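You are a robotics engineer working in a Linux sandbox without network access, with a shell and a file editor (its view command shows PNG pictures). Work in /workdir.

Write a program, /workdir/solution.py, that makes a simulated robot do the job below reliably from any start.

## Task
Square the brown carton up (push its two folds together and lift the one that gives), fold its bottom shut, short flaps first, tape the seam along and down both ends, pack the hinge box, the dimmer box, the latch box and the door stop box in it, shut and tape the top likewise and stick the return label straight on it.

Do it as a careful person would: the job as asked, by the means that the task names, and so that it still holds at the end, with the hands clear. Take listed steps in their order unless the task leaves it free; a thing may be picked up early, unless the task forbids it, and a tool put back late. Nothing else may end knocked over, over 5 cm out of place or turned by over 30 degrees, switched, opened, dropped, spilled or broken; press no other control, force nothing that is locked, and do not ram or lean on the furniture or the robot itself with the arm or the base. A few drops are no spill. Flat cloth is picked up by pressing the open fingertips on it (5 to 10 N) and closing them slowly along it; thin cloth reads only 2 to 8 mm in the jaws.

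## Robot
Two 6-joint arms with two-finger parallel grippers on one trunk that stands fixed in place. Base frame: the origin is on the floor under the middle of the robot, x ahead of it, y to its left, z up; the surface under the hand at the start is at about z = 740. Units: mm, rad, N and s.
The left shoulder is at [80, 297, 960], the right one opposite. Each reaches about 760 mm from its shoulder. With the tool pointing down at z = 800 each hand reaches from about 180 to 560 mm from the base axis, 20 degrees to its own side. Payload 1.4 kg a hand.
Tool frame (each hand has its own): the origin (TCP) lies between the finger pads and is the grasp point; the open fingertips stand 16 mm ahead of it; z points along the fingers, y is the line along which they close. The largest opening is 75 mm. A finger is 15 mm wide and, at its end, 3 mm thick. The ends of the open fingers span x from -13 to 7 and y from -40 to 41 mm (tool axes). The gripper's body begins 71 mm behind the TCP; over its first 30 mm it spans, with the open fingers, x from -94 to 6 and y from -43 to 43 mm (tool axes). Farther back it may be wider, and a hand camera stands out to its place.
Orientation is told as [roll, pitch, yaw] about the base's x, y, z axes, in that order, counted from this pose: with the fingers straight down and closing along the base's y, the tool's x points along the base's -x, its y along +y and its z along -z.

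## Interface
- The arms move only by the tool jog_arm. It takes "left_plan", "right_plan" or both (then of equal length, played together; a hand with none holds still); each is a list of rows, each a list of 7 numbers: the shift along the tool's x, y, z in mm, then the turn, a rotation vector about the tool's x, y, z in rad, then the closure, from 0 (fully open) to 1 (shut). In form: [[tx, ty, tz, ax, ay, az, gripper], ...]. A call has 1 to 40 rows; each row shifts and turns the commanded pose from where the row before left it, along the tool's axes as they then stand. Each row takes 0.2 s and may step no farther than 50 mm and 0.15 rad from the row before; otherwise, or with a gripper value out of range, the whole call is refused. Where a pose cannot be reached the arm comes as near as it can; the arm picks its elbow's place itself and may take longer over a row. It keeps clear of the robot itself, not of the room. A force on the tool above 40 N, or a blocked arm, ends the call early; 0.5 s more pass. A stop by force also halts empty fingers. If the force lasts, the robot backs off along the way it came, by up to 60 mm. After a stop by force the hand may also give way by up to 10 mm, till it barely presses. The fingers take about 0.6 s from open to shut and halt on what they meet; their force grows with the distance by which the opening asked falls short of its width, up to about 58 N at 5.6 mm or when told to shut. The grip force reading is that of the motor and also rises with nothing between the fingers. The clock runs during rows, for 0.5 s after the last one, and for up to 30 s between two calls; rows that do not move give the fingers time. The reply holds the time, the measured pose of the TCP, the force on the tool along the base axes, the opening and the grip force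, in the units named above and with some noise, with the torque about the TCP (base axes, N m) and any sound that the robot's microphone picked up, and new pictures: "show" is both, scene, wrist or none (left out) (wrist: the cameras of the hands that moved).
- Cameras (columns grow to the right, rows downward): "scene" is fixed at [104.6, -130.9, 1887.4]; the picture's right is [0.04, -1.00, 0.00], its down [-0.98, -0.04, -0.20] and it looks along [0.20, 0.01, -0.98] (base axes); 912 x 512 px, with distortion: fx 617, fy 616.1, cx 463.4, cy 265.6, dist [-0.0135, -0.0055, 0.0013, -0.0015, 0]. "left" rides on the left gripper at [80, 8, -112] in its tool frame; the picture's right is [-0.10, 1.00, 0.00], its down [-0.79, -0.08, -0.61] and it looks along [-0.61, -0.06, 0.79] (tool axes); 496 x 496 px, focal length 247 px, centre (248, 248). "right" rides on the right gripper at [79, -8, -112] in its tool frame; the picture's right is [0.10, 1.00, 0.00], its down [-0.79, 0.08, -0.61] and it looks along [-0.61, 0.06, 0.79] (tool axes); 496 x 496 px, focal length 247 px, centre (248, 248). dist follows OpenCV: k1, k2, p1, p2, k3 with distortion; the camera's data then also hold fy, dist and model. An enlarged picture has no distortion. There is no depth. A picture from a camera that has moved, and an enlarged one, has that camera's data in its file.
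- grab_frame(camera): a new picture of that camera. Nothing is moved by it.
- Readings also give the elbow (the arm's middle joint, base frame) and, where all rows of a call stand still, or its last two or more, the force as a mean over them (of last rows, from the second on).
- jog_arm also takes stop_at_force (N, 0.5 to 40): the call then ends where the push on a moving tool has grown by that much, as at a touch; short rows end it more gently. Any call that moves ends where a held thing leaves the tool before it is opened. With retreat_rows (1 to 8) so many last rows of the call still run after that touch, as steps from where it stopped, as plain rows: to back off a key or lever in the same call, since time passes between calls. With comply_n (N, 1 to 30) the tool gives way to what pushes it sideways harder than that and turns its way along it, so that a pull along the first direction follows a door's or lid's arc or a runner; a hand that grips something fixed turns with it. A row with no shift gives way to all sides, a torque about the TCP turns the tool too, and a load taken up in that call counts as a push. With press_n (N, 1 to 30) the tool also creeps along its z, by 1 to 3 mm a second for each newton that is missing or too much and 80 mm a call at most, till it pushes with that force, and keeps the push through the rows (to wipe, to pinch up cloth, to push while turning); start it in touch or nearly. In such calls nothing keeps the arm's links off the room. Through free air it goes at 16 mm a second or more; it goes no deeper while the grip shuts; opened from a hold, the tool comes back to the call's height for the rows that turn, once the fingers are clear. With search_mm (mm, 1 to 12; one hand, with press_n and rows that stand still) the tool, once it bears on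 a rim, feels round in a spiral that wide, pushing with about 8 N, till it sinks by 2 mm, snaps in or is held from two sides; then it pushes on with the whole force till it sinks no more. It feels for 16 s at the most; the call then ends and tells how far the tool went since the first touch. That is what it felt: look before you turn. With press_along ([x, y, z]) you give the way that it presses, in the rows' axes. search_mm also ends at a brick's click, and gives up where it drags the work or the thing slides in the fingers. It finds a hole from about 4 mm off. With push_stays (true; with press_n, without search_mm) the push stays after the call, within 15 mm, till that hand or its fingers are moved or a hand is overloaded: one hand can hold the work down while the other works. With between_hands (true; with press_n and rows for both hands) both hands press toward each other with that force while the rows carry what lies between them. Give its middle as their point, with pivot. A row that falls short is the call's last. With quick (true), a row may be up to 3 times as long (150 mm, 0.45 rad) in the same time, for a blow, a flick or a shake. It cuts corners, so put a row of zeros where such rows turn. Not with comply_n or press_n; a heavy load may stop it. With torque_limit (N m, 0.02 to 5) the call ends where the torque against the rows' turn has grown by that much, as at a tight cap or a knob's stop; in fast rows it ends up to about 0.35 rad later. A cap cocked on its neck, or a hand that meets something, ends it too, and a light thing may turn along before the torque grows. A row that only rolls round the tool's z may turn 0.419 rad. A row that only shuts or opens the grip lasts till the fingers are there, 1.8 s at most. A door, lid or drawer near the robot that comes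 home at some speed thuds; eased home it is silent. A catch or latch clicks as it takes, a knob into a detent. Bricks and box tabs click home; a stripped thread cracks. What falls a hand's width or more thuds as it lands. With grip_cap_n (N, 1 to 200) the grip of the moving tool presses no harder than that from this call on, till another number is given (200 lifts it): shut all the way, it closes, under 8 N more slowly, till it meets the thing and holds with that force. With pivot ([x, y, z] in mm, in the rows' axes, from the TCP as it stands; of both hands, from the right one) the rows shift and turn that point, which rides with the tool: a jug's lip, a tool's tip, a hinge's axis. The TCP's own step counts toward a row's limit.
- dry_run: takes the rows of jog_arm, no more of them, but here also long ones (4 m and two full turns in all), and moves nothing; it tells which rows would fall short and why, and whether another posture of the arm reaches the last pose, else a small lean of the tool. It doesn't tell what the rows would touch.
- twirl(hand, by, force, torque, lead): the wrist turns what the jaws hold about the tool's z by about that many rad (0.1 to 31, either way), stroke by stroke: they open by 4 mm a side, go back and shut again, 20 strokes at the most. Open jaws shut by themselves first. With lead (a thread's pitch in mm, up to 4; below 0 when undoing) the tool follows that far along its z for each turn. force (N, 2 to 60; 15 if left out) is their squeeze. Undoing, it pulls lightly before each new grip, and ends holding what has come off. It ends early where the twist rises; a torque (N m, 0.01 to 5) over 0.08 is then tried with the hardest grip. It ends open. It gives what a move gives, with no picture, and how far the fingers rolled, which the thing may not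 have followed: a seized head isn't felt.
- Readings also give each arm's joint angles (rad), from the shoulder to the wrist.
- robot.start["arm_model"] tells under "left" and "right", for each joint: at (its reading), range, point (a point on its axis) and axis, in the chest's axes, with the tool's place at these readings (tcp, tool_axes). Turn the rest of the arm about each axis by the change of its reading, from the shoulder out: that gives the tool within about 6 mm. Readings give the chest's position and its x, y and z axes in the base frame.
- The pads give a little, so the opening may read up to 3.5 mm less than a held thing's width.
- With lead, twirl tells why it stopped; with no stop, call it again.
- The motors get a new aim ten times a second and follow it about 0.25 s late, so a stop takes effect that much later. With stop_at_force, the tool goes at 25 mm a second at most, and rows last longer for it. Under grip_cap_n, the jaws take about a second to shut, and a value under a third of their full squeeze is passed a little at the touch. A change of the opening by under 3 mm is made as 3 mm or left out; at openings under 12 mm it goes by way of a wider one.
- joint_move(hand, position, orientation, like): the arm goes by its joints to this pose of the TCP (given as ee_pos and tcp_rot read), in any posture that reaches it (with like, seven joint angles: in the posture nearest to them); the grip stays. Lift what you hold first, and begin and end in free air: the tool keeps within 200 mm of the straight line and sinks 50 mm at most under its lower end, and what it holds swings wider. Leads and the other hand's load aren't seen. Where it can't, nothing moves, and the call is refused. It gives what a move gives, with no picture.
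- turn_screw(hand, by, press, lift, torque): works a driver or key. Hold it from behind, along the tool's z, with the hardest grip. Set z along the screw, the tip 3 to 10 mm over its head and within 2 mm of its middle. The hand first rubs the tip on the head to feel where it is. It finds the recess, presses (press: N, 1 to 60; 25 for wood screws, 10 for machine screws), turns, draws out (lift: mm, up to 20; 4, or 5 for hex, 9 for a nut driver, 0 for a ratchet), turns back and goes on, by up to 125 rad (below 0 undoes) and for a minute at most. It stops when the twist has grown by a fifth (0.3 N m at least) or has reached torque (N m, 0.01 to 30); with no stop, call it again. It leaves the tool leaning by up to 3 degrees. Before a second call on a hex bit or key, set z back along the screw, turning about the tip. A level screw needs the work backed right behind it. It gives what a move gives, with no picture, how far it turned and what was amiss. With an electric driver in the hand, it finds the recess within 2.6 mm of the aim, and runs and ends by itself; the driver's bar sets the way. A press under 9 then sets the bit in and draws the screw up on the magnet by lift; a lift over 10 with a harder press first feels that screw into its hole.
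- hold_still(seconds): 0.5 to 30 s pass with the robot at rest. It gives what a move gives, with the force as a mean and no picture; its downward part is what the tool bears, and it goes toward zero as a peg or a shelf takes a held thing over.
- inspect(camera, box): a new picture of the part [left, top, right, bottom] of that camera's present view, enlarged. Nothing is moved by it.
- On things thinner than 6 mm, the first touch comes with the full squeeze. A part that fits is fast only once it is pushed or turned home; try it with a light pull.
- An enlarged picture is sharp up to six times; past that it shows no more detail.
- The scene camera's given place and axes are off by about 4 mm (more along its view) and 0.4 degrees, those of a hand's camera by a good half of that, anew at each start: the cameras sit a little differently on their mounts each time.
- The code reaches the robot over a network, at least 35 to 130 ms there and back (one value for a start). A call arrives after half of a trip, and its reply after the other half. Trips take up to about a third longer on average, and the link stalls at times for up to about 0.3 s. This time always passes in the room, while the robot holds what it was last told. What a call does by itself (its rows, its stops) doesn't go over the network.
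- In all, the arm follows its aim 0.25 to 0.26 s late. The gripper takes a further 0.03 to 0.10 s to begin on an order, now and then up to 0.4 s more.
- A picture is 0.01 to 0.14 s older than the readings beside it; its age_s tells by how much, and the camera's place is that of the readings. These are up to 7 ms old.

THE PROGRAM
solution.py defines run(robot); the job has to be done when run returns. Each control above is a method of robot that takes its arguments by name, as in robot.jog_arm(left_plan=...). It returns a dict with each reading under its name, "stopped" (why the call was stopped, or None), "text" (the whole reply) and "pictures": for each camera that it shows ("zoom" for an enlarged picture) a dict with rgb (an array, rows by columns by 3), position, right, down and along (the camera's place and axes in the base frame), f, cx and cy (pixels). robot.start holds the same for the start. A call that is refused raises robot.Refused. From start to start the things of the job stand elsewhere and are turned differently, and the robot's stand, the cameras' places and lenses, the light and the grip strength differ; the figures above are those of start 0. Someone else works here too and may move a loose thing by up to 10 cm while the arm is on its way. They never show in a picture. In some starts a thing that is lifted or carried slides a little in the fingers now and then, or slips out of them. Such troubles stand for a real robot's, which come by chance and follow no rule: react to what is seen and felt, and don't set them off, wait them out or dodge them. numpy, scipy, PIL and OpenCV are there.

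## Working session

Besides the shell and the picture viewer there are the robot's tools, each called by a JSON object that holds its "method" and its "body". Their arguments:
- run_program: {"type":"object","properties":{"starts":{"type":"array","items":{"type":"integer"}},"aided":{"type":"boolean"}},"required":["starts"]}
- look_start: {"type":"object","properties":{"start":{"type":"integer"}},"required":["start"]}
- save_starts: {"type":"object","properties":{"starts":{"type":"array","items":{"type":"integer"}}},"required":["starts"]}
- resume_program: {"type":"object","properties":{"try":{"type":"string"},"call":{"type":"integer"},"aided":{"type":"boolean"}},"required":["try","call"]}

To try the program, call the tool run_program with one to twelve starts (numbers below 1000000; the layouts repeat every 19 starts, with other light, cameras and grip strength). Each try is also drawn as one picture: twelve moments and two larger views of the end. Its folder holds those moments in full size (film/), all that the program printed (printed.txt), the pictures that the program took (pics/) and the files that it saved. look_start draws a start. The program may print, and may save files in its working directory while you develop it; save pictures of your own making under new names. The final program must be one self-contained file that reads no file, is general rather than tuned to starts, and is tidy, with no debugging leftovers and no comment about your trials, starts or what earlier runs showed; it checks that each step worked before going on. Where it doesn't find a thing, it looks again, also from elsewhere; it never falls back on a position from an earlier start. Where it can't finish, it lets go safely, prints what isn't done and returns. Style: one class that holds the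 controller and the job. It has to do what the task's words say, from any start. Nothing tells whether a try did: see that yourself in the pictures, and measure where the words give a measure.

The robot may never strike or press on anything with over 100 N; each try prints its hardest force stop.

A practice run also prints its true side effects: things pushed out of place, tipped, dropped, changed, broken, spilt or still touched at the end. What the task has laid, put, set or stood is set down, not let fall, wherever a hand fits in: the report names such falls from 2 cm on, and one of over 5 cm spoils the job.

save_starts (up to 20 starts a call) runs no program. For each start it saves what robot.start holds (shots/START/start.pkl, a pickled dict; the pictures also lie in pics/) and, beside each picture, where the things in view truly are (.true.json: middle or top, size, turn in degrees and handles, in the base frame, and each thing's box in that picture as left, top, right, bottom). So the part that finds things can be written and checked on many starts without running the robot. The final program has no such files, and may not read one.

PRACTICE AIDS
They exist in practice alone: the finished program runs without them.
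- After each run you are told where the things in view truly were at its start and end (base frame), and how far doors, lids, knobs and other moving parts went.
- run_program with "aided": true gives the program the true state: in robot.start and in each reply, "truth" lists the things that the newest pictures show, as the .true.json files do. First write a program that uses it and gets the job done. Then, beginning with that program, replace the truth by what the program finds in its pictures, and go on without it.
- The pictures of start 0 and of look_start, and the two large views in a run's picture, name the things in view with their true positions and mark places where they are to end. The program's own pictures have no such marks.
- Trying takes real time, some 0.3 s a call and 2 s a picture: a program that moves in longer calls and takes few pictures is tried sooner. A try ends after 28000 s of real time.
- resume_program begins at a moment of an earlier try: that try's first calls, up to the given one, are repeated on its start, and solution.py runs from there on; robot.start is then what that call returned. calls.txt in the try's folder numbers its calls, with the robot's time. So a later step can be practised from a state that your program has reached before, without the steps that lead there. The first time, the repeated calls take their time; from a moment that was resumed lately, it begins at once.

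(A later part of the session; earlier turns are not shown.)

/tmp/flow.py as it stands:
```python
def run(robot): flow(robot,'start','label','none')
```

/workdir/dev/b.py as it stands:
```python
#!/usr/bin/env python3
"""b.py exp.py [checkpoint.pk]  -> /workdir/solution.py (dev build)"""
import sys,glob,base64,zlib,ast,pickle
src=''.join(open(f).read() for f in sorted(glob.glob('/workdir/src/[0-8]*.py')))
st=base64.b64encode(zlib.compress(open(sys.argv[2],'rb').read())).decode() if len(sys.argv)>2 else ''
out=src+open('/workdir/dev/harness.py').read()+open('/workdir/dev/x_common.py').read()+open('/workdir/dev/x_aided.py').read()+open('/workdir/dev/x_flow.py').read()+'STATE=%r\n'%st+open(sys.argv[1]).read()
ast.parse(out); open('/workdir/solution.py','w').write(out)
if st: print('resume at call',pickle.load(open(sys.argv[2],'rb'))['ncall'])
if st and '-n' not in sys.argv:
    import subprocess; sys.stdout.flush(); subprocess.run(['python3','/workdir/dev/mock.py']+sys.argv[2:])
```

```bash
cd /workdir && cat src/45_folding* src/50_taping*
```

```text
    # ---- flaps

    @staticmethod
    def astride(hand, wall, lean, cant=0.0):
        """Tool axes that point down a wall and close across it, the wrist leaning toward the shoulder."""
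        along = wall.R[:, 1] * np.sign(wall.R[:, 1] @ (wall.p - vec(60, 300 * SIDE[hand], 0)))
        return rot(wall.R[:, 1] * np.radians(cant)) @ pointing(heading(along), 90 - lean)

    def pinch(self, *hands):
        self.move(**{h: self.aim(h) for h in hands}, grip=1.0, rest=3, grip_cap_n=200)
        self.need(min(self.width(h) for h in hands) > 1.0, "a flap was missed")

    def let_go(self, hand, opening=40, rise=50):
        self.jaws(hand, opening, rest=1)
        self.go(hand, [self.raised(hand, rise / 2), self.raised(hand, rise)], speed=100)

    def take_ends(self, spot, hands=HANDS):
        """Pinch the short flaps and set the carton square on a spot."""
        stages, grasps = [self.carton] + [self.carton.moved(self.carton.spot.toward(spot, t), 90) for t in np.linspace(0.125, 1, 8)], {}
        for hand in hands:
            def way(lean, k=HANDS.index(hand)):
                poses = [Pose(c.flap(k)(0, SIDE[hand] * 27, 74), self.astride(hand, c.wall(k)[0], lean)) for c in stages]
                return [poses[0] + (0, 0, 40)] + poses

            grasps[hand] = way(*self.choose(hand, way, product((20, 28, 36, 44)), self.blocks("carton", *self.packed()), 55, enough=6,
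                                            what="taking a short flap"))
        self.approach_carton(**{h: (grasps[h][0], 55) for h in hands})
        self.move(**{h: grasps[h][1] for h in hands}, speed=70)
        self.pinch(*hands)
        self.move(**{h: grasps[h][2:] for h in hands}, speed=60, spin=20, rest=1)
        self.put_carton(stages[-1])
        self.point = {h: vec(0, 0, 16) for h in HANDS}

    def tuck(self, hand, k):
        """Push a short flap in, far enough past shut to make up for its springing back. The other hand holds the carton."""
        wall, other = self.carton.wall(k)[0], OTHER[hand]
        hold = self.aim(other).ahead(0)

        def pose(lean, angle):
            radius, opening = np.interp(angle, (100, 134), (60, 36)), min(4 + angle, 36)
            flap = self.carton.flap(k, 1, angle)
            point = flap(0, SIDE[hand] * 27, radius)
            goal = tip_at(point - wall.R[:, 0] * opening / 2, self.astride(hand, wall, lean))
            return goal.pushing(-flap.R[:, 0] * min(240, 15 * angle) / radius, point)

        lean, = self.choose(hand, lambda lean: [pose(lean, a) for a in (30, 85, 134)], product((10, 18, 26, 32)),
                            self.blocks("carton", *self.packed()) + self.carton.blocks()[6:8], 36, self.balls(other), enough=5, least=-8, what="a short flap")
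        angles = [a for a in (5, 12, 20, 30, 42, 55, 70, 85, 100, 112, 122) if a > self.carton.upper[k]]
        if angles[0] > 30:
            self.travel(hand, pose(lean, angles[0]).ahead(0) + 50 * UP, 36)
        for angle in angles + ([127, 128] if self.packed() else [130, 134]):
            goal = pose(lean, angle)
            self.firm(**{hand: goal, other: hold.pushing(-goal.push[:3] * (1, 1, 0) - 5 * UP)}, free={other: UP},
                      grip={hand: 1 - min(4 + angle, 36) / 75})
            self.note("push", angle)
            self.on_track(hand)
            self.carton.upper[k] = max(0, angle - 52)
        self.ease()
        self.move(**{hand: [pose(lean, 112), pose(lean, 85).ahead(0)], other: hold}, speed=90)
        self.let_go(hand, 36, 100)
        self.carton.upper[k] = 78

    def keel(self, cant):
        """The shut right fingers with their long back edge level on both short flaps."""
        R = self.carton.pose.R @ rz(90) @ rx(cant) @ pointing(0, 50, 180)
        return Pose(self.carton.pose(-22, 52, Carton.SHORT + 1) - R @ vec(-8, 0, 16), R)

    def on_side(self, k, y, R, angle, opening=0.0, push=0.0, slant=0.0):
        """The outer pad's end on a long flap, pushing down on it at a slant toward the seam."""
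        side = 1 - 2 * (k % 2)
        point = self.carton.flap(k, 1, angle)(min(opening, 2), side * y, 66)
        outward = R[:, 1] * np.sign(side * R[:, 1] @ self.carton.pose.R[:, 0])
        force = self.carton.pose.R @ ry(side * slant) @ UP * -push
        return tip_at(point - outward * opening / 2, R).pushing(force, point)

    def on_far(self, lean, angle, tilt, *push):
        return self.on_side(2, 94, self.carton.pose.R @ ry(-tilt) @ pointing(-90, 90 - lean), angle, *push)

    def on_near(self, cant, y, lean, angle, *push):
        return self.on_side(3, y, self.carton.pose.R @ ry(-cant) @ pointing(90, 90 - lean, 180), angle, *push)

    def fold_in(self):
        """Fold the short flaps in and the far flap half over them, and turn the carton onto the spot for taping.
        The hands stay on the long flaps."""
        upright = [hand for hand, angle in zip(HANDS, self.carton.upper) if angle < 30]
        if upright:
            self.take_ends(self.fold_spot, upright)
        if self.carton.upper[0] < 75:
            self.tuck("left", 0)
        around, far, near = self.blocks("carton", *self.packed()), self.on_far, self.on_near

        def turned(pose, t=1.0, spot=self.tape_spot):
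            turn = self.carton.spot.toward(spot, t) @ self.carton.spot.inv()
            return Pose(turn(pose.p), turn.R @ pose.R, np.r_[turn.R @ pose.push[:3], turn.R @ pose.push[3:]])

        def turn_to(spot, *hands):
            self.move(**{h: [turned(self.aim(h), t, spot) for t in np.linspace(0.125, 1, 8)] for h in hands}, speed=50, spin=15, rest=1)
            self.put_carton(self.carton.moved(spot))

        lean, = self.choose("left", lambda lean: [far(lean, 0, 0), far(lean, 42, 42), turned(far(lean, 42, 42))],
                            product((42, 36, 30, 24)), around, 20, enough=6, what="the far flap")
        self.travel("left", far(lean, self.carton.upper[2], 0) + 45 * UP, 56)
        self.go("left", [far(lean, self.carton.upper[2], 0), far(lean, 0, 0)], speed=70)
        self.pinch("left")
        if not upright:
            turn_to(self.fold_spot, "left")
        carton = self.carton
        if carton.upper[1] < 75:
            self.tuck("right", 1)
        keel = self.keel(*self.choose("right", lambda cant: [self.keel(cant) + up * UP for up in (100, 0)], product((0, -8, -14)),
                                      around + carton.blocks()[6:8], 0, enough=4, least=-8, what="the short flaps"))
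        self.travel("right", keel + 100 * UP, 0)
        self.point["right"] = keel.inv()(carton.pose(-22, 0, Carton.SHORT))
        for up, force in ((15, 0), (2, 2), (0, 3), (0, 3)):
            self.firm(right=(keel + up * UP).pushing(-force * UP, keel(self.point["right"])), cap=5)
            self.note("keel")
        self.go("left", [far(lean, angle, angle, 0, 6, 8) for angle in range(0, 43, 6)], speed=60, spin=25)
        self.note("far")
        self.on_track("left")
        self.ease()
        self.go("right", [keel + 15 * UP, keel + 95 * UP])
        carton.upper[2], self.point["right"] = 42, vec(0, 0, 16)
        option = self.choose("right", lambda *o: [near(25, *o[1:], 0).ahead(-40), near(*o, 0), turned(near(*o, 0))],
                             product((12, 18, 25), (-35, -55, -70), (0, 10, -10, 20)), around, 40, enough=10, what="the near flap")
        self.travel("right", near(25, *option[1:], 0).ahead(-40), 50)
        self.go("right", [near(*option, 0), near(*option, -option[0])], speed=70)
        self.pinch("right")
        turn_to(self.tape_spot, *HANDS)
        self.note("turned")

    def press_shut(self):
        """Press the long flaps down, the far one first. The left hand stays on both."""
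        carton, around, far, near = self.carton, self.blocks("carton", *self.packed()), self.on_far, self.on_near
        begin = np.minimum(carton.upper, 50)
        lean, = self.choose("left", lambda lean: [far(lean, 42, 42), far(lean, 90, -10)], product((42, 36, 30, 24)), around, 20, enough=6,
                            what="the far flap")
        option = self.choose("right", lambda *o: [near(*o, a) for a in (begin[3], 90)], product((12, 18, 25), (-35, -55, -70), (0, 10, -10, 20)),
                             around, 40, enough=10, what="the near flap")
        hold = self.aim("right") if self.grip["right"] == 1 else None
        if not hold:
            self.travel_both(left=(far(lean, begin[2], 36, 30) + 50 * UP, 30), right=(near(25, *option[1:], begin[3], 36) + 40 * UP, 36))
        for angle in (42, 46, 52, 60, 70, 80, 90, 91, 92):
            if angle >= begin[2] if hold else angle > max(50, begin[2]):
                opening = np.interp(angle, (42, 46, 60, 91, 92), (0, 20, 36, 36, 0))
                goal = far(lean, min(angle, 91), np.interp(angle, (46, 90), (42, -10)), opening, 8, (0.85 if hold else 0.4) * (90 - angle))
                helper = {"right": hold.pushing(-goal.push[:3] * (0.7, 0.7, 0) - 4 * UP)} if hold else {}
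                self.firm(left=goal, **helper, grip={"left": 1 - opening / 75}, free={"right": UP})
                self.note("far", angle)
                self.need(self.at("left").p[2] < goal.p[2] + 18, "the far flap jammed")
                carton.upper[2] = min(angle, 90)
        self.ease()
        hold = far(lean, 90, -10)
        self.move(left=hold.pushing(-20 * UP, hold(0, 0, 16)), right=near(*option, begin[3]) + 6 * UP, grip={"right": 1 - 36 / 75}, rest=1)
        hold = self.resting("left")
        for angle in (0, 8, 16, 26, 38, 50, 64, 78, 90, 90):
            if angle >= begin[3]:
                goal = near(*option, angle, 36, min(8, 3 + angle / 6), 0.55 * (90 - angle))
                self.firm(right=goal, left=hold.pushing(-goal.push[:3] * (0.6, 0.6, 0) - 20 * UP, hold(0, 0, 16)),
                          free={"left": UP, "right": carton.flap(3, 1, angle).R[:, 2]})
                self.note("near", angle)
                self.need(self.at("right").p[2] < goal.p[2] + 20, "the near flap jammed")
                carton.upper[3] = angle
        self.ease()
        self.go("left", far(lean, 90, -10, 0, 8))
        self.go("left", far(lean, 90, -10, 44, 8), grip=1 - 44 / 75, speed=50, rest=1)
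        self.move(left=far(lean, 90, 0, 44).pushing(-18 * UP, carton.pose(0, 94, 52)))
        self.go("right", [self.aim("right").ahead(0), self.raised("right", 50)], speed=80)
        self.note("pin")
        carton.upper[:2] = 90

    # ---- the tape gun

    def move_gun(self, spot, grasp):
        def step():
            if self.carried["right"] or self.take("right", "gun", grasp):
                self.set_down("right", spot)
                self.find("gun")

        self.repeat(step, lambda: self.spots["gun"].off(spot, 120) < 28 and not self.carried["right"], "moving the tape gun", ["right"])

    def gun_rest(self):
        """A place where the gun lies turned so that the hand can grip it both ways round."""
        blocks = self.blocks("table", "gun") + self.zone[3:]

        def rating(spot, beat):
            place = spot @ Gun.LYING
            worst = min(self.on_table(spot.p) - 30, self.on_table(place.p), distance(placed(place, Gun.BALLS), blocks) - 6)
            way = [spot @ grasp + up * UP for grasp in (Gun.BACKHAND, Gun.FOREHAND) for up in (0, 75)] if worst > beat else []
            return min(worst, self.rate("right", way, blocks, 55, beat=beat))

        places = [spot_at(x, y, yaw) for x, y, yaw in
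                  sorted(product(range(220, 640, 20), range(-620, -150, 20), range(-110, 131, 10)), key=lambda o: np.hypot(o[0] - 350, o[1] + 300))]
        place, room = self.best(places, rating, 14)
        self.note("rest", place.p, place.yaw(), room)
        self.need(room > 0, "there is no room to turn the tape gun")
        return place

    def plan_stroke(self, carton, hold, blocks):
        """The gun's tilt down the last wall, the left hand's pose that steadies the carton meanwhile, and their rating."""
        hold = Gun.LYING.inv() @ hold
        kept, self.held["right"] = self.held["right"], placed(hold.inv(), Gun.BALLS)
        found = []
        for tilt in (46, 58, 70):
            way = [carton @ Pose((0, y, z), Gun.upright(t)) @ hold for y, z, t in ((-150, 10, 5), (-135, 70, 5), (142, 70, tilt), (142, 12, tilt))]
            other = np.vstack([self.balls("right", pose, 20) for pose in way[2:]])
            poses = (tip_at(carton(66, y, Carton.HALF[2] + 3), pointing(bearing, dip, roll))
                     for dip, roll, y, bearing in product((48, 36, 26), (0, -45, -90), (20, 70, -30), (-85, -100, -70)))
            steady, rating = self.best(poses, lambda p, beat: self.rate("left", [p], blocks, 0, other, beat=beat), 15)
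            found.append((tilt, steady, min(rating, self.rate("right", way, blocks, 20))))
            if found[-1][2] >= 15:
                break
        self.held["right"] = kept
        return max(found, key=lambda plan: plan[2])

    def tape(self):
        """Draw the gun up the right end, along the seam and down the left end, while the left hand holds the carton."""
        carton = self.carton.pose
        holder = [self.resting("left"), 18.0]
        last_tilt, steady, _ = self.plan_stroke(carton, self.hold["right"], self.blocks("carton"))
        wall, top = Carton.HALF[1] + Gun.ROLLER - 4, Carton.HALF[2] + Gun.ROLLER

        def gun(y, z, tilt):
            return carton @ Pose((0, y, z), Gun.upright(tilt)) @ Gun.LYING.inv() @ self.hold["right"]

        def roll(y, z, tilt, ahead=0.0, up=0.0, free=None):
            force, self.point["right"] = carton.R @ vec(0, ahead, up), self.hold["right"].inv()(Gun.LYING.p)
            hold = holder[0].pushing(-holder[1] * UP - force * (0.5, 0.5, 0), holder[0](0, 0, 16))
            self.need(self.firm(right=gun(y, z, tilt).pushing(force, carton(0, y, z)), left=hold, cap=6,
                                free={"left": UP, **({"right": carton.R[:, free]} if free else {})}), "the tape gun was stopped")
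            self.note("roll", y, z, carton.inv()(self.at("right")(self.point["right"])))
            self.on_track("right", within=26)
            return carton.inv()(self.at("right")(self.point["right"]))

        self.travel("right", gun(-wall - 24, 20, 5))
        self.find_held("right")
        self.find_carton()
        carton = self.carton.pose
        for gap, force in ((18, 0), (9, 0), (5, 0), (1, 2), (0, 5), (0, 7)):
            roll(-wall - gap, 6, 5, force, 0, force and 1)
        for z, force in ((15, 6), (24, 6), (33, 6), (39, 6), (42, 5), (43, 1.5), (54, 0.5), (66, 0)):
            roll(-wall, z, 5, force, 1, force and 1)
        for _ in range(4):
            if roll(3 - wall, top + 6, 5, 0, 1)[2] > top + 2:
                break
        roll(13 - wall, top + 5, 10)
        for y, force in ((-114, 0), (-113, 3), (-112, 7), (-98, 7), (-80, 7), (-60, 7), (-40, 7), (-20, 7), (0, 7)):
            roll(y, top, 15, 0.1 * force, -force, 2)
        self.ease("left")
        self.go("left", [holder[0], holder[0] + 35 * UP], speed=60)
        self.travel("left", steady + 30 * UP, 0)
        self.go("left", [steady, steady.pushing(-16 * UP, steady(0, 0, 16))], speed=60)
        holder[:] = self.resting("left"), 16.0
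        for y in (0, 20, 40, 60, 80, 97, 108, 113):
            roll(y, top, np.interp(y, (0, 97), (20, last_tilt)), 0.7, -7, 2)
        roll(114, top + 2, last_tilt)
        for y, z in ((wall + 3, top + 3), (wall + 9, top - 8), (wall + 8, 42), (wall + 5, 40)):
            roll(y, z, last_tilt)
        for z, force in ((40, 2), (40, 6), (32, 6), (24, 6), (15, 6), (8, 6)):
            roll(wall, z, last_tilt, -force, -0.1 * force, 1)
        roll(wall + 6, 8, 30, -3, 0, 1)  # the blade comes onto the tape
        roll(wall + 20, 25, 40)
        self.ease()
        self.move(left=[steady, steady + 35 * UP], right=gun(wall + 20, 90, 40), speed=80)
        self.point["right"] = vec(0, 0, 16)

    def taped(self):
        """Whether the flaps lie shut, with tape all along the seam and down both ends."""
        if self.see_carton().upper.min() < 85:
            return False
        carton, (_, wall, top) = self.carton.pose, Carton.HALF
        strips = [(UP, [(0, y, top) for y in range(-110, 111, 20)])] + [
            (carton.R[:, 1] * end, [(0, end * wall, z) for z in (42, 34, 26, 20)]) for end in (1, -1)]
        for hand, (facing, strip) in zip(HANDS, strips[1:]):
            self.watch(hand, carton(strip[0]), facing=facing)
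        views, bare = self.screened(self.views_of(carton.p, 200)), 0
        for facing, strip in strips:
            points, contrasts = carton(vec(strip)[:, None] + np.outer((-48, 48, -8, 8), (1, 0, 0))), [np.full(len(strip), np.nan)]
            for view in views:
                pixels, seen = view.sees(points)
                shades = np.log(view.sample(pixels, cv2.blur(view.rgb, (3, 3))) + 8.0)
                shades[~seen | (unit(view.pose.p - points) @ facing < 0.15)] = np.nan
                contrasts.append(np.fmax(*np.fmin.reduce(norm(shades[:, 2:, None] - shades[:, None, :2]), 2).T))
            self.note("tint", np.fmax.reduce(contrasts) * 100)
            bare += np.sum(np.fmax.reduce(contrasts) < 0.12)
        return bare < 2

    def seal(self):
        """Shut the upper flaps and tape them."""
        try:
            if self.carton.upper[2] < 25:
                self.fold_in()
            self.press_shut()
            self.repeat(lambda: self.take("right", "gun", Gun.BACKHAND), lambda: self.carried["right"], "taking the tape gun", ["right"])
            self.tape()
        except Failed:
            self.carton, self.guesses = self.carton.sprung(), [self.carton] * int(self.carton.upper.min() > 85)
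            raise
        self.guesses = [self.carton.sprung()]
        self.move_gun(self.rest, Gun.BACKHAND)
```

```bash
cd /workdir && cat src/60_packing* src/70_label*; cat dev/f.sh; cat dev/harness.py 2>/dev/null | head -120; ls dev
```

```text
    # ---- the boxes

    def grasps(self, name, tilts=(-32, -40, -25), shifts=(0, -8, 8), leans=(0,)):
        """Poses of the tool across a box, from its spot: by default those with which the hand fits into the carton."""
        length, _, height = self.shape[name].looks[0].size
        return [Pose(R=rz(turn)) @ Pose((shift, 0, max(20.5, height - 10) + abs(lean) / 4), rx(lean) @ pointing(0, 90 + tilt))
                for lean, shift, tilt, turn in product(leans, shifts, tilts, (0, 180)) if abs(shift) < length / 2 - 13]

    def best_grasp(self, name, spot, grasps):
        blocks, opening = self.blocks("table", name), self.shape[name].width + 14
        return self.best(grasps, lambda grasp, beat: self.rate("left", [spot @ grasp + up * UP for up in (0, 30, 65)], blocks, opening,
                                                               beat=max(beat, -3)), 5)

    def rake(self, name):
        """Draw a box that is out of reach nearer, with the fingertips over its far edge."""
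        box = self.things[name][0]
        outward = unit((box.pose.p - SHOULDER) * (1, 1, 0))
        across = box.pose.R[:, 1] * np.sign(box.pose.R[:, 1] @ outward)
        edge = box.pose.p + across * box.size[1] / 2 + UP * box.size[2] / 2

        def way(over, dip, roll):
            R = pointing(heading(outward + across), dip, roll)
            hook = Pose(edge + R[:, 2] * (over - 16) + UP * 6 / cos(dip), R)
            return [hook + 25 * UP, hook, hook - 100 * unit(outward + across)]

        above, hook, drawn = way(*self.choose("left", way, product((16, 10), (55, 45, 38, 32), (0, 45, -45, 90, -90)), self.blocks(name), 0,
                                              touching=30, enough=4, what="the " + name))
        self.travel("left", above, 0)
        self.go("left", [hook, hook.pushing(-2 * UP), drawn.pushing(-2 * UP - outward), drawn + 40 * UP], speed=45)
        self.put(name, self.spots[name] + (drawn.p - hook.p))

    def shift_box(self, name):
        """Move a box out of the carton's way, to a place from where it can be packed."""
        grasp, room = self.best_grasp(name, self.spots[name],
                                      self.grasps(name, (-15, -30, 0, -42, 15, -52, 30), (0, 12, -12, 21, -21, 28, -28), (0, 14, -14)))
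        if room < 1:
            return self.rake(name)
        balls, blocks, packing = self.shape[name].balls, self.blocks("table", name) + self.zone, self.grasps(name, shifts=(0,))

        def rating(place, beat):
            worst = min((distance(placed(place, balls), blocks) - 20) / 3, self.on_table(place.p) - 30)
            for grasps in ([grasp], packing):
                if worst > max(beat, 0):
                    worst = min(worst, self.best_grasp(name, place, grasps)[1])
            return worst

        turn = heading(grasp.R[:, 1]) - 90
        places = [Pose(SHOULDER + rz(azimuth) @ vec(radius, 0, 0), rz(azimuth - turn + skew)) for skew, radius, azimuth in
                  product((0, 40, -40, 80, -80), (380, 350, 410, 320, 440, 290, 470, 500, 530), sorted(range(-20, 61, 4), key=lambda a: abs(a - 15)))]
        place, room = self.best(places, rating, 5)
        self.note("shift", name, place.p, place.yaw(), room)
        self.need(room > 0, "there is no free place for the %s" % name)
        if self.take("left", name, grasp):
            self.set_down("left", place)
            self.find(name)

    def in_carton(self, point):
        carton = self.carton
        return bool(carton and carton.height == Carton.ON_BOTTOM and (abs(carton.pose.inv()(point)) < Carton.HALF)[:2].all())

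    def far_end(self):
        """The end of the carton away from the left shoulder: only there has the hand room to set a box down."""
        return -np.sign(self.carton.spot.inv()(SHOULDER)[1])

    def way_in(self):
        """The way of the held box down between the flaps, to a corner at the far end."""
        name, carton, end, hold = self.carried["left"], self.carton, self.far_end(), self.hold["left"]
        length, width, _ = self.shape[name].looks[0].size
        blocks = carton.blocks()[:8] + self.blocks("table", "carton")

        def way(pitch, inner, gap, lean, side):
            R = ry(-side * lean) @ rx(end * pitch) @ rz(90 + 90 * end - heading(hold.R[:, 1]))
            place = Pose((side * (width / 2 + gap), end * (length / 2 + inner), 2 * Carton.BOARD + (width * sin(lean) + length * abs(sin(pitch))) / 2), R)
            return [carton.spot @ (place + (-side * inward, 0, up)) for inward, up in ((20, 200), (14, 130), (2, 50), (0, 14), (0, 0))]

        def rating(option, beat):
            places = way(*option)[::-1]
            room = distance(placed(places[0], self.shape[name].balls), blocks) - 7
            return room if room <= beat else min(room, self.rate("left", [p @ hold for p in places], blocks, width + 3, beat=beat))

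        option, room = self.best(product((0, 7, -7, 14, -14), (8, 13, 4), (12, 17, 7, 2), (6, 11, 0), (1, -1)), rating, 5)
        self.note("way", name, option, room)
        self.need(room > -7, "there is no room for the %s in the carton" % name)
        return way(*option)

    def loose(self):
        """The boxes that are not packed, the nearest first."""
        return sorted((name for name in BOXES if not self.in_carton(self.spots[name].p)), key=lambda name: norm(self.spots[name].p - SHOULDER))

    def packed(self):
        return [name for name in BOXES if name not in self.loose()]

    def put_carton(self, carton):
        """Note where the carton is, with the boxes in it."""
        for name in self.packed():
            self.put(name, carton.spot @ self.carton.spot.inv() @ self.spots[name])
        self.carton = carton

    def look_in(self):
        """See from above how the boxes lie in the carton."""
        def over(dip):
            return [self.carton.spot @ tip_at((-10, 0, 220), pointing(90 * self.far_end(), dip))]

        self.travel("left", *over(*self.choose("left", over, product((85, 78, 70, 60)), self.blocks(), 75, enough=3, what="a look")), 75)
        views = self.views_of(self.carton.pose.p, 260)
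        self.find_carton(views)
        for name in self.packed():
            if not self.search(name, views, self.spots[name].p, 0):
                self.find(name)

    def turn_carton(self, spot):
        self.take_ends(spot, ["left"])
        self.let_go("left")
        self.look_in()

    def pack_next(self):
        """Take the next step of packing: two boxes go in at one end, then the carton is turned for the other two."""
        self.find_carton()
        if sum(self.carton.spot.inv()(self.spots[name].p)[1] * self.far_end() > 0 for name in self.packed()) > 1:
            return self.turn_carton(self.pack_spots[int(self.far_end() < 0)])
        for name in self.loose():
            grasp, room = self.best_grasp(name, self.spots[name], self.grasps(name))
            if room > 0:
                if self.take("left", name, grasp):
                    self.set_down("left")
                    self.look_in()
                return
        self.shift_box(self.loose()[0])

    # ---- the label

    @staticmethod
    def hanging(place, bend):
        """The label, from where it is pinched: flat in its first third, and bending down from there."""
        parts, edge = [], place @ Pose((-5, 0, 0))
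        for turn in (0, bend, bend / 4):
            edge = edge @ Pose(R=ry(turn)) @ Pose((38, 0, 0))
            parts.append(Block(edge @ Pose((-19, 0, 0)), (38, 76, 0.6), "white"))
        return parts

    def label_place(self):
        """The middle of the near flap."""
        return self.carton.pose @ Pose((-43, 0, Carton.HALF[2]), rz(-90))

    def swivel(self, spot):
        """Turn the shut carton to the left, with a push on each long wall."""
        stages, ways = [self.carton.moved(self.carton.spot.toward(spot, t)) for t in np.linspace(0, 1, 7)], {}
        for k, hand in enumerate(HANDS, 2):
            def way(lean):
                walls = [(stages[0], 22, 85), (stages[0], 22, 25), *[(c, 3, 25) for c in stages], (stages[-1], 22, 25), (stages[-1], 22, 85)]
                return [tip_at(c.wall(k)[0](gap, 85, up), self.astride(hand, c.wall(k)[0], lean)) for c, gap, up in walls]

            ways[hand] = way(*self.choose(hand, way, product((20, 32, 8, 44, -5)), self.blocks("carton", *BOXES), 0, enough=8, what="a turn"))
        self.approach_carton(**{h: (ways[h][0], 0) for h in HANDS})
        self.move(**ways, speed=50, spin=20)
        self.put_carton(stages[-1])

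    def stick_label(self):
        """Take the label by its free end, lay it on the near flap from the other end on, and press it down with the left hand."""
        top, blocks = self.label_place(), self.blocks("label") + self.things["label"][1:]

        def picking(hold, dip):
            pinch = self.spots["label"] @ LABEL.pose @ Pose((-52, 0, 2), ry(dip))
            return [(pinch @ hold).ahead(-38), pinch @ hold, pinch @ hold + self.spots["label"].R @ vec(-25, 0, 75)]

        def laying(hold, dip):
            heights = (95, 66, 52, 38, 25, 33 * sin(dip))
            return [top @ Pose((57 - np.sqrt(108 ** 2 - min(up, 60) ** 2), 0, up), ry(dip)) @ hold for up in heights]

        def pressing(bearing, dip, roll, x=36, up=3):
            return tip_at(top(x, 0, up), pointing(bearing, dip, roll))

        def plan(roll, bearing):
            hold = Pose(R=pointing(bearing, 0, roll))
            found = [self.best(dips, lambda dip, beat: self.rate("right", way(hold, dip), blocks, 24, touching=45, beat=beat), 5)
                     for way, dips in ((picking, (20, 26, 32, 40, 48, 56)), (laying, (20, 26, 32, 40)))]
            other, around = self.balls("right", laying(hold, found[1][0])[-1], 24), self.blocks("carton")
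            found.append(self.best(product((-50, -20, -80, 10), (50, 65, 38), (0, 90, -90)),
                                   lambda style, beat: self.rate("left", [pressing(*style), pressing(*style, 50, 60)], around, 0, other, beat=beat), 8))
            return hold, *zip(*found)

        plans = (plan(*option) for option in product((90, -90), (0, 12, -12, 24, -24)))
        (hold, (steep, dip, style), rooms), room = self.best(plans, lambda plan, _: min(plan[2]), 5)
        self.note("label", steep, dip, style, rooms)
        self.need(room > -3, "the hands have no room for the label")
        before = picking(hold, steep)[0]
        self.travel("right", before, 24)
        self.need(self.find("label") < 12, "the label was moved")
        self.travel("right", before, 24)
        _, pinch, lifted = picking(hold, steep)
        self.settle(within=1.5, right=pinch)
        self.jaws("right", 0, grip_cap_n=200)
        self.go("right", lifted, speed=40)
        self.note("lifted")
        self.held["right"] = placed(hold.inv(), chain((30, 0, 0, 30), (80, 0, -15, 38), 3))
        self.travel("right", laying(hold, dip)[0] + 25 * UP, speed=150)
        self.settle(within=1.5, right=laying(hold, dip)[0])
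        tool, views = self.at("right"), self.screened(self.views_of(top(0, 0, 50), 130))
        x, score = fit(views, lambda x: self.hanging(tool @ hold.inv() @ Pose((*x[:2], 0), rz(x[2])), x[3]), [(0, 0, 0, 18)], (5, 5, 6, 12), 16)
        self.note("hanging", x, score * 100)
        self.held["right"] = None
        self.need(score > 0.2, "the label is not seen in the hand")
        way = laying(Pose((*x[:2], 0), rz(x[2])).inv() @ hold, dip)
        trim = self.settle(within=1.2, right=way[0])["right"]
        self.travel("left", pressing(*style, 75, 70), 0)
        for pose in way[1:]:
            self.go("right", pose + trim, speed=30, rest=1)
            self.note("lay")
        self.go("left", pressing(*style, 36, 15), speed=60)
        self.dab(pressing(*style))
        self.jaws("right", 10)
        self.note("opened")
        back = top.R @ vec(-45, 0, 3)
        self.go("right", [way[-1] + back, way[-1] + back + 60 * UP], speed=40)
        self.note("away")
        self.watch("right", top.p)
        for x in (0, -38):
            self.go("left", [self.aim("left").ahead(0) + 22 * UP, pressing(*style, x, 25)], speed=60)
            self.dab(pressing(*style, x))
        self.go("left", [self.aim("left").ahead(0), self.raised("left", 50)], speed=60)

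    def dab(self, pose):
        self.go("left", [pose, pose.pushing(-9 * UP, pose(0, 0, 16))], speed=50, rest=4)
        self.note("dab")

    def labelled(self):
        """Whether the label is seen lying straight on the carton."""
        self.see_carton()
        top = self.label_place()
        x, score = fit(self.screened(self.views_of(top.p, 150)), lambda x: [Block(top @ Pose((*x[:2], 0.5), rz(x[2])), LABEL.size, "white")],
                       [(0, 0, 0)], (20, 20, 15))
        self.note("labelled", x, score * 100)
        if score > 0.4 and abs(x[2]) > 8:
            print("The label lies %.0f degrees askew." % abs(x[2]))
        return score > 0.4
#!/bin/bash
# f.sh run from to [verbose steps] [-n]
echo "def run(robot): flow(robot,'$2','$3','${4:-all}')" > /tmp/flow.py
if [ $2 = start ]; then python3 /workdir/dev/b.py /tmp/flow.py; else
python3 /workdir/dev/b.py /tmp/flow.py /workdir/runs/$1*/ck_$2.pk $5 | grep -v '^# '; fi

import contextlib,json,pickle,base64,zlib,time,traceback
from PIL import Image
np.set_printoptions(precision=1,suppress=True,linewidth=200)
MOCK=False
class Counter:
    def __init__(s,robot,n): s.__dict__.update(r=robot,n=n,start=robot.start,Refused=robot.Refused,truth=robot.start.get('truth'),log=open('log.txt','w'))
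    def __getattr__(s,k):
        f=getattr(s.r,k)
        def g(**kw):
            r=f(**kw); s.n+=1
            if r.get('truth'): s.truth=r['truth']
            s.log.write('#%d %s %s | %s\n'%(s.n,k,{a:(len(b) if a.endswith('plan') else b) for a,b in kw.items()},r['text'].replace('\n',' ')[:1500])); s.log.flush()
            if r.get('stopped'): print('  [%d] STOP'%s.n,r['stopped'][:90])
            if 'out of reach' in r['text']: print('  [%d] SHORT'%s.n,r['text'].split('out of reach')[1][:140])
            return r
        return g
def P(*a): print(*[np.round(v,1) if isinstance(v,(float,np.floating)) else v for v in a])
def I(v): return '('+','.join('%d'%round(x) for x in v)+')'
class Dev(Job):
    def __init__(s,robot):
        s.views=0
        if STATE:
            d=pickle.loads(zlib.decompress(base64.b64decode(STATE)))
            s.__dict__.update(dec(d)); s.robot=Counter(robot,s.ncall); s.last=dict(s.last,**{k:v for k,v in robot.start.items() if k.startswith(('left_','right_','time'))})
            if 'goal' not in s.__dict__: s.goal={h:s.corrected(h,s.sent[h]) for h in HANDS}; s.load={h:None for h in HANDS}
            if 'things' not in s.__dict__: s.things={}; s.carton=None; s.held={h:None for h in HANDS}
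            if 'scene' not in s.__dict__: s.scene=s.scene0; s.lens={h:View(h,dict(rgb=np.zeros((496,496,3)),right=(1,0,0),down=(0,1,0),along=(0,0,1),position=(0,0,0),f=247,cx=248,cy=248)) for h in HANDS}
            if 'extra' not in s.__dict__: s.extra={h:np.zeros(3) for h in HANDS}; s.point={h:vec(0,0,16) for h in HANDS}
        else: Job.__init__(s,Counter(robot,0))
    def check(s,name,quiet=False):
        s.ncall=s.robot.n; d={k:v for k,v in s.__dict__.items() if k not in('robot','seen')}
        d['last']={k:v for k,v in s.last.items() if k not in('pictures','truth')}
        pickle.dump(enc(d),open('ck_%s.pk'%name,'wb'))
        if not quiet: print('CK',name,'call',s.robot.n,'t=%.0f'%s.last['time'])
    def look(s,camera,box=None):
        v=Job.look(s,camera,box); v.call=s.robot.n; v.arms={h:(s.at(h),s.width(h)) for h in HANDS}
        pickle.dump(enc({k:x for k,x in v.__dict__.items() if k!='rgb'}),open('v%03d.pk'%s.robot.n,'wb')); cv2.imwrite('v%03d.png'%s.robot.n,v.rgb[...,::-1])
        pickle.dump(s.robot.truth,open('t%03d.pk'%s.robot.n,'wb')); v.truth=s.robot.truth
        return v
    def snap(s,name,cam='scene',at=None,r=260):
        box=None
        if at is not None:
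            v=s.scene if cam=='scene' else s.look(cam); u=v.project(vec(at)); k=r*v.f[0]/norm(vec(at)-v.pose.p); h=vec(k*v.size[0]/v.size[1],k); h=h/max(1,(2*h/v.size).max())
            u=np.clip(u,h,v.size-h); box=[*(u-h),*(u+h)]
        v=s.look(cam,box); Image.fromarray(v.rgb).save(name+'.png'); return v
    def note(s,*a):
        s.noted=a
        with open('notes.txt','a') as f, contextlib.redirect_stdout(f):
            s.rep('#%d '%s.robot.n+' '.join(str(np.round(v,1) if not isinstance(v,str) else v) for v in a),end='')
            if (getattr(s,'verbose',0) or a[0].startswith(('TROUBLE','STAGE','pin','turned','away'))) and a[0] not in('search','carton','held','tint') and s.carton: s.snap('n%03d'%s.robot.n,at=s.carton.pose.p); s.ang()
            else: print()
    def choose(s,hand,make,options,blocks,*a,**k):
        t=time.time(); options=list(options); least=k.pop('least',0); o=Job.choose(s,hand,make,options,blocks,*a,least=-999,**k); kk={x:y for x,y in k.items() if x!='what'}; r=s.rate(hand,make(*o),blocks,*a,**kk)
        if r<k.get('enough',15)-3 or MOCK: print('#' if r>=least else '!!',hand,k.get('what'),[round(float(v)) if np.isscalar(v) and not isinstance(v,str) else '.' for v in o],'%.0f (%.1fs)'%(r,time.time()-t))
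        if r<least and not MOCK: raise Failed('no room for %s'%k.get('what'))
        return o
    def need(s,*a):
        if not a[0]: s.note('TROUBLE '+a[1]); print('  [%d] %s'%(s.robot.n,a[1]) if not MOCK else '!! '+a[1] if 'room' in a[1] or 'free' in a[1] else '#')
        if not MOCK: Job.need(*a)
    def T(s): return {t['name'].replace('brown carton ',''):t for t in s.robot.truth or []}
    def ang(s,tag=''):
        T=s.T(); c=T.get('brown carton',{})
        print('  ',tag,' '.join('%s=%d'%(''.join(w[0] for w in k.replace('back','B').split()),t['now']) for k,t in sorted(T.items()) if 'now' in t and abs(t['now'])>2 and k not in('back wall',) and not(k=='right wall' and 'left wall' in T)),I(c.get('centre',[])),c.get('yaw'))
    def rep(s,tag='',hs=HANDS,end='\n'):
        o='%s'%tag
        for h in hs:
            a,c=s.at(h),s.aim(h); o+=' |%s e%s P%s w%.0f'%(h[0],I(a(s.point[h])-c(s.point[h])),I(c.push[:3]),s.width(h))
        print(o,end=end)
    def play(s,plans,**o):
        for h,pl in plans.items():
            m=min(s.room(h,p) for p,g in pl)
            if m<0: print('  !! room',h,round(m,1),'call',s.robot.n+1)
            if m<-8 and not MOCK: raise Failed('out of reach')
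        r=Job.play(s,plans,**o)
        with open('k.txt','a') as f:
            for h in plans: f.write(json.dumps([s.robot.n,h,list(inverse(h,s.sent[h])[0]),list(inverse(h,s.read(h))[0]),s.last[h+'_force'],s.last[h+'_ft_torque']])+'\n')
        return r
def enc(o):
    if isinstance(o,Pose): return ('POSE',o.p,o.R,o.push)
    if isinstance(o,(Block,Carton,Shape)): return ('OBJ',type(o).__name__,enc(o.__dict__))
    if isinstance(o,View): return ('VIEW',enc({k:v for k,v in o.__dict__.items() if k not in('rgb','maps','grid','depth','arm_depth')}))
    if isinstance(o,dict): return {k:enc(v) for k,v in o.items()}
    if isinstance(o,(list,tuple)): return type(o)(enc(v) for v in o)
    return o
def dec(o):
    if isinstance(o,tuple) and o and isinstance(o[0],str) and o[0]=='OBJ':
        v=object.__new__(globals()[o[1]]); v.__dict__.update(dec(o[2])); return v
    if isinstance(o,tuple) and o and isinstance(o[0],str) and o[0]=='POSE': return Pose(*o[1:])
    if isinstance(o,tuple) and o and isinstance(o[0],str) and o[0]=='VIEW':
        v=View.__new__(View); v.__dict__.update(dec(o[1])); return v
    if isinstance(o,dict): return {k:dec(v) for k,v in o.items()}
    if isinstance(o,(list,tuple)): return type(o)(dec(v) for v in o)
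    return o
b.py
b.sh
ba.py
ba2.py
ba3.py
base.py
call.sh
e1.py
e10.py
e11.py
e12.py
e13.py
e14.py
e15.py
e16.py
e17.py
e18.py
e2.py
e3.py
e4.py
e5.py
e6.py
e7.py
e8.py
e9.py
ed.py
f.sh
ft.py
harness.py
ke.py
kin.py
lib.py
mock.py
mockall.py
mont.py
notes.sh
reg_carton.py
tools.py
v.py
x_aided.py
x_common.py
x_flow.py
```

```bash
cd /workdir && cat dev/x_flow.py dev/b.py dev/notes.sh dev/v.py dev/mockall.py; cat dev/lib.py | head -60; ls runs | tail -12; ls runs/072_start2 | grep -v '^[vtn][0-9]'
```

```text
KEYS='start cal sq stand taped0 up packed taped1 home label'.split()
def flow(robot,a,b,verbose='all'):
    s=Aided(robot); S=dict(zip(KEYS[1:],[f for _,f in s.stages()]))
    s.shape={n:next(x for x in SHAPES[n] if (x.looks[0].size==s.shape[n].looks[0].size).all()) for n in s.shape}
    try:
        for k in KEYS[KEYS.index(a)+1:KEYS.index(b)+1]:
            s.verbose=verbose=='all' or k in verbose.split(); S[k](); s.check(k,True); s.note('STAGE '+k)
        print('DONE',b,'#%d'%s.robot.n)
    except Exception as e:
        if MOCK: raise
        print('FAILED in',k,'#%d'%s.robot.n,repr(e),[(f.name,f.lineno) for f in traceback.extract_tb(e.__traceback__)][2:7])
    return s
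#!/usr/bin/env python3
"""b.py exp.py [checkpoint.pk]  -> /workdir/solution.py (dev build)"""
import sys,glob,base64,zlib,ast,pickle
src=''.join(open(f).read() for f in sorted(glob.glob('/workdir/src/[0-8]*.py')))
st=base64.b64encode(zlib.compress(open(sys.argv[2],'rb').read())).decode() if len(sys.argv)>2 else ''
out=src+open('/workdir/dev/harness.py').read()+open('/workdir/dev/x_common.py').read()+open('/workdir/dev/x_aided.py').read()+open('/workdir/dev/x_flow.py').read()+'STATE=%r\n'%st+open(sys.argv[1]).read()
ast.parse(out); open('/workdir/solution.py','w').write(out)
if st: print('resume at call',pickle.load(open(sys.argv[2],'rb'))['ncall'])
if st and '-n' not in sys.argv:
    import subprocess; sys.stdout.flush(); subprocess.run(['python3','/workdir/dev/mock.py']+sys.argv[2:])
#!/bin/bash
# notes.sh run from to
awk -v a=$2 -v b=$3 '{n=substr($1,2)+0; if(n>=a&&n<=b) print}' /workdir/runs/$1*/notes.txt | sed -E 's/  +/ /g; s/ P\(0,0,0\)//g'
exec(open('/workdir/dev/lib.py').read())
"""v.py cols width run:n,n,a-b ..."""
ims=[]; W=int(sys.argv[2])
for a in sys.argv[3:]:
    run,ns=a.split(':'); run=run.replace('_','_start'); N=[n for x in ns.split(',') for n in range(int(x.split('-')[0]),int(x.split('-')[-1])+1)]
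    for k in viewlist(run):
        if k in N: v=loadview(run,k); f=W/max(v.rgb.shape); im=cv2.resize(v.rgb,None,fx=f,fy=f,interpolation=cv2.INTER_AREA); cv2.putText(im,'%d %s'%(k,v.name),(2,12),0,.45,(255,255,0)); ims.append(im)
tile(ims,int(sys.argv[1]))
"""kinematic dry run from the truth or a found-checkpoint: mockall.py layouts..."""
import io
exec(open('/workdir/dev/lib.py').read()); exec(open('/workdir/dev/x_aided.py').read()); exec(open('/workdir/dev/x_flow.py').read())
import os
MOCK=True; STATE=''
class Mock:
    Refused=ValueError
    def __init__(s,st): s.st=st; s.state=dict(st,stopped=None,text='',truth=None); s.start=dict(s.state); s.pose={h:Pose(st[h+'_ee_pos'],Rotation.from_euler('xyz',st[h+'_tcp_rot']).as_matrix()@DOWN) for h in HANDS}
    def jog_arm(s,**k):
        for h in HANDS:
            for r in k.get(h+'_plan',[]): s.pose[h]=s.pose[h]@Pose(r[:3],rot(r[3:6])); s.state[h+'_grip_width']=max(3,75*(1-r[6]))
            s.state[h+'_ee_pos']=list(s.pose[h].p); s.state[h+'_tcp_rot']=list(Rotation.from_matrix(s.pose[h].R@DOWN).as_euler('xyz'))
        s.state['time']+=.5+.2*max(len(k.get(h+'_plan',[])) for h in HANDS); return dict(s.state)
class M(Aided):
    def views_of(s,*a): return []
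    def snap(s,*a,**k): pass
    def survey(s): s.move(**{h:Pose((250,k*500,990),rz(-20*k)@ry(-10)@DOWN) for h,k in SIDE.items()},joints=True)
    def check(s,*a): pass
    def find_all(s,views):
        for n,p in SP.items(): s.put(n,p,SHAPES[n][0])
        s.learn_grey=lambda v:0; Job.find_all(s,[])
Aided=M
def fit(views,model,seeds,*a): return vec(seeds[0]),1
for L in sys.argv[1:]:
    fs=[f for f in sorted(glob.glob('/workdir/runs/*/ck_found.pk')) if int(f.split('start')[-1].split('/')[0])%19==int(L)]
    if not fs and L=='8': fs=['/workdir/runs/062_start8/ck_cal.pk']
    if not fs: continue
    SP=dec(pickle.load(open(fs[-1],'rb')))['spots']; d='/tmp/mock/%s'%L; os.makedirs(d,exist_ok=True); os.chdir(d); open('notes.txt','w')
    m=Mock(pickle.load(open('/workdir/shots/%s/start.pkl'%L,'rb'))); o=io.StringIO(); t=time.time()
    try:
        with contextlib.redirect_stdout(o): flow(m,'start','label','')
    except Exception: o.write('!! '+''.join(traceback.format_exc().splitlines(True)[-5:]).replace('\n',' |')+'\n')
    open('out.txt','w').write(o.getvalue())
    print('==',L,'%.0f s, cpu %.0f'%(m.state['time'],time.time()-t),[l.split('|')[0].split(' ',1)[1].strip() for l in open('notes.txt') if l.split()[1] in('spots','shift','rest','label')])
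    print(''.join(dict.fromkeys(l for l in o.getvalue().splitlines(True) if '!!' in l or 'While' in l)),end='',flush=True)
import glob,sys,json
exec(''.join(open(f).read() for f in sorted(glob.glob('/workdir/src/[0-8]*.py')))+open('/workdir/dev/harness.py').read())
def loadview(run,n):
    v=View.__new__(View); v.__dict__.update(dec(pickle.load(open(f'/workdir/runs/{run}/v{n:03d}.pk','rb')))); v.rgb=cv2.imread(f'/workdir/runs/{run}/v{n:03d}.png')[...,::-1].copy(); return v
def loadtruth(run,n): return {t['name'].replace('brown carton ',''):t for t in pickle.load(open(f'/workdir/runs/{run}/t{n:03d}.pk','rb')) or []}
def viewlist(run): return sorted(int(f.split('/v')[-1][:-3]) for f in glob.glob(f'/workdir/runs/{run}/v[0-9]*.pk'))
def loadjob(run,ck):
    j=Job.__new__(Job); j.__dict__.update(dec(pickle.load(open(f'/workdir/runs/{run}/ck_{ck}.pk','rb')))); return j
def alltruth(s):
    T={}
    for c in ('scene','left','right'):
        for t in json.load(open(f'/workdir/shots/{s%19}/pics/000_{c}.true.json'))['things']: T[t['name'].replace('brown carton ','')]=t
    return T
def poly(im,v,Pts,col=(0,255,255),closed=True,k=1):
    Pts=vec(Pts)
    if closed: Pts=np.vstack([Pts,Pts[:1]])
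    for a,b in zip(Pts[:-1],Pts[1:]):
        Q=a+(b-a)*np.linspace(0,1,12)[:,None]; Q=Q[(Q-v.pose.p)@v.pose.R[:,2]>10]
        if len(Q)>1: cv2.polylines(im,[np.round((v.project(Q)*k-.5)*16).astype(np.int32)],False,col,1,cv2.LINE_AA,4)
def rect(v,o,ex,ey,xr,yr,sc,grid=None):
    X,Y=np.meshgrid(np.arange(xr[0],xr[1],1/sc),np.arange(yr[1],yr[0],-1/sc))
    im=v.sample(v.project(vec(o)+X[...,None]*vec(ex)+Y[...,None]*vec(ey)),v.rgb)
    if grid:
        g=im.copy()
        for x in range(int(np.ceil(xr[0]/grid)*grid),int(xr[1]),grid):
            u=int((x-xr[0])*sc); cv2.line(g,(u,0),(u,g.shape[0]),(0,255,255),1); cv2.putText(im,str(x),(u+2,12),0,.35,(255,255,0),1)
        for y in range(int(np.ceil(yr[0]/grid)*grid),int(yr[1]),grid):
            w=int((yr[1]-y)*sc); cv2.line(g,(0,w),(g.shape[1],w),(0,255,255),1); cv2.putText(im,str(y),(2,w-2),0,.35,(255,255,0),1)
        im=cv2.addWeighted(im,.75,g,.25,0)
    return im
def save(im,f='/tmp/m.png'): Image.fromarray(im).save(f)
def tile(ims,cols,w=None):
    if w: ims=[cv2.resize(i,(w,int(i.shape[0]*w/i.shape[1])),interpolation=cv2.INTER_AREA) for i in ims]
    h=max(i.shape[0] for i in ims);w=max(i.shape[1] for i in ims)
    ims=[np.pad(i,((0,h-i.shape[0]),(0,w-i.shape[1]),(0,0))) for i in ims]; ims+=[ims[0]*0]*(-len(ims)%cols)
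    save(np.vstack([np.hstack(ims[i:i+cols]) for i in range(0,len(ims),cols)]))
exec(open('/workdir/dev/x_common.py').read())
def draw(im,v,parts,col=(0,255,255),k=1):
    e=edge_points(parts); P_=np.einsum("nij,nj->ni", vec([b.pose.R for b in parts])[e[0]], e[1]) + vec([b.pose.p for b in parts])[e[0]]
    for u in v.project(P_[v.outline(parts,e,3)[0]]): cv2.circle(im,tuple(np.int32((u*k-.5)*16).tolist()),24,col,-1,cv2.LINE_AA,4)
def fixview(j,v):
    for k in 'balls grey grid arm_depth depth'.split(): setattr(v,k,None)
    v.maps={}
    if not hasattr(v,'strain'): v.strain=.5+(norm(j.goal[v.name].push[:3])/5 if v.name!='scene' else 0)
    if getattr(v,'hands',None) is None: v.hands={h:(forward(h,inverse(h,p)[0]-j.offset[h]*(v.call>24)),w) for h,(p,w) in v.arms.items()}
    return j.place_view(v)
def surveyed(run):
    j=loadjob(run,'cal'); j.things={}; j.carton=None; j.grey={}; j.held={h:None for h in HANDS}
    V=[loadview(run,n) for n in viewlist(run) if n<=j.ncall]
    for v in V:
        if not hasattr(v,'arms'):
            L=[l for l in open(f'/workdir/runs/{run}/log.txt') if 'left_ee_pos' in l and int(l.split()[0][1:])<=v.call]
            if L:
                g=lambda k:json.loads(re.search(k+r': (\[[^]]*\])',L[-1])[1]); v.arms={h:(Pose(g(h+'_ee_pos'),Rotation.from_euler('xyz',g(h+'_tcp_rot')).as_matrix()@DOWN),0) for h in HANDS}
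    V=[fixview(j,v) for v in V if hasattr(v,'arms')]; j.learn_grey(V); return j,V
def show(v,parts,reach=3,H=496):
    k=H/v.rgb.shape[0]; im=cv2.resize(v.rgb,None,fx=k,fy=k)
    e=edge_points(parts); P_=np.einsum("nij,nj->ni", vec([b.pose.R for b in parts])[e[0]], e[1]) + vec([b.pose.p for b in parts])[e[0]]
    i,out,end,clear,filled=v.outline(parts,e,reach)
    for u,c,f in zip(v.project(P_[i]),clear,filled): cv2.circle(im,tuple(np.int32((u*k-.5)*16).tolist()),32,(0,255,0) if c>.5 else (0,120,255) if f>.5 else (255,0,0),-1,cv2.LINE_AA,4)
068_start8
069_start8
070_start8
071_start1
071_start3
071_start8
072_start0
072_start2
072_start4
072_start5
072_start6
072_start7
calls.txt
ck_c026.pk
ck_c031.pk
ck_c057.pk
ck_c062.pk
ck_c096.pk
ck_c188.pk
ck_c192.pk
ck_c203.pk
ck_c209.pk
ck_c281.pk
ck_c301.pk
ck_c321.pk
ck_c341.pk
ck_cal.pk
ck_found.pk
ck_g111.pk
ck_g123.pk
ck_g144.pk
ck_g155.pk
ck_g174.pk
ck_sq.pk
ck_stand.pk
film
film.png
k.txt
log.txt
notes.txt
pics
printed.txt
solution.py
```

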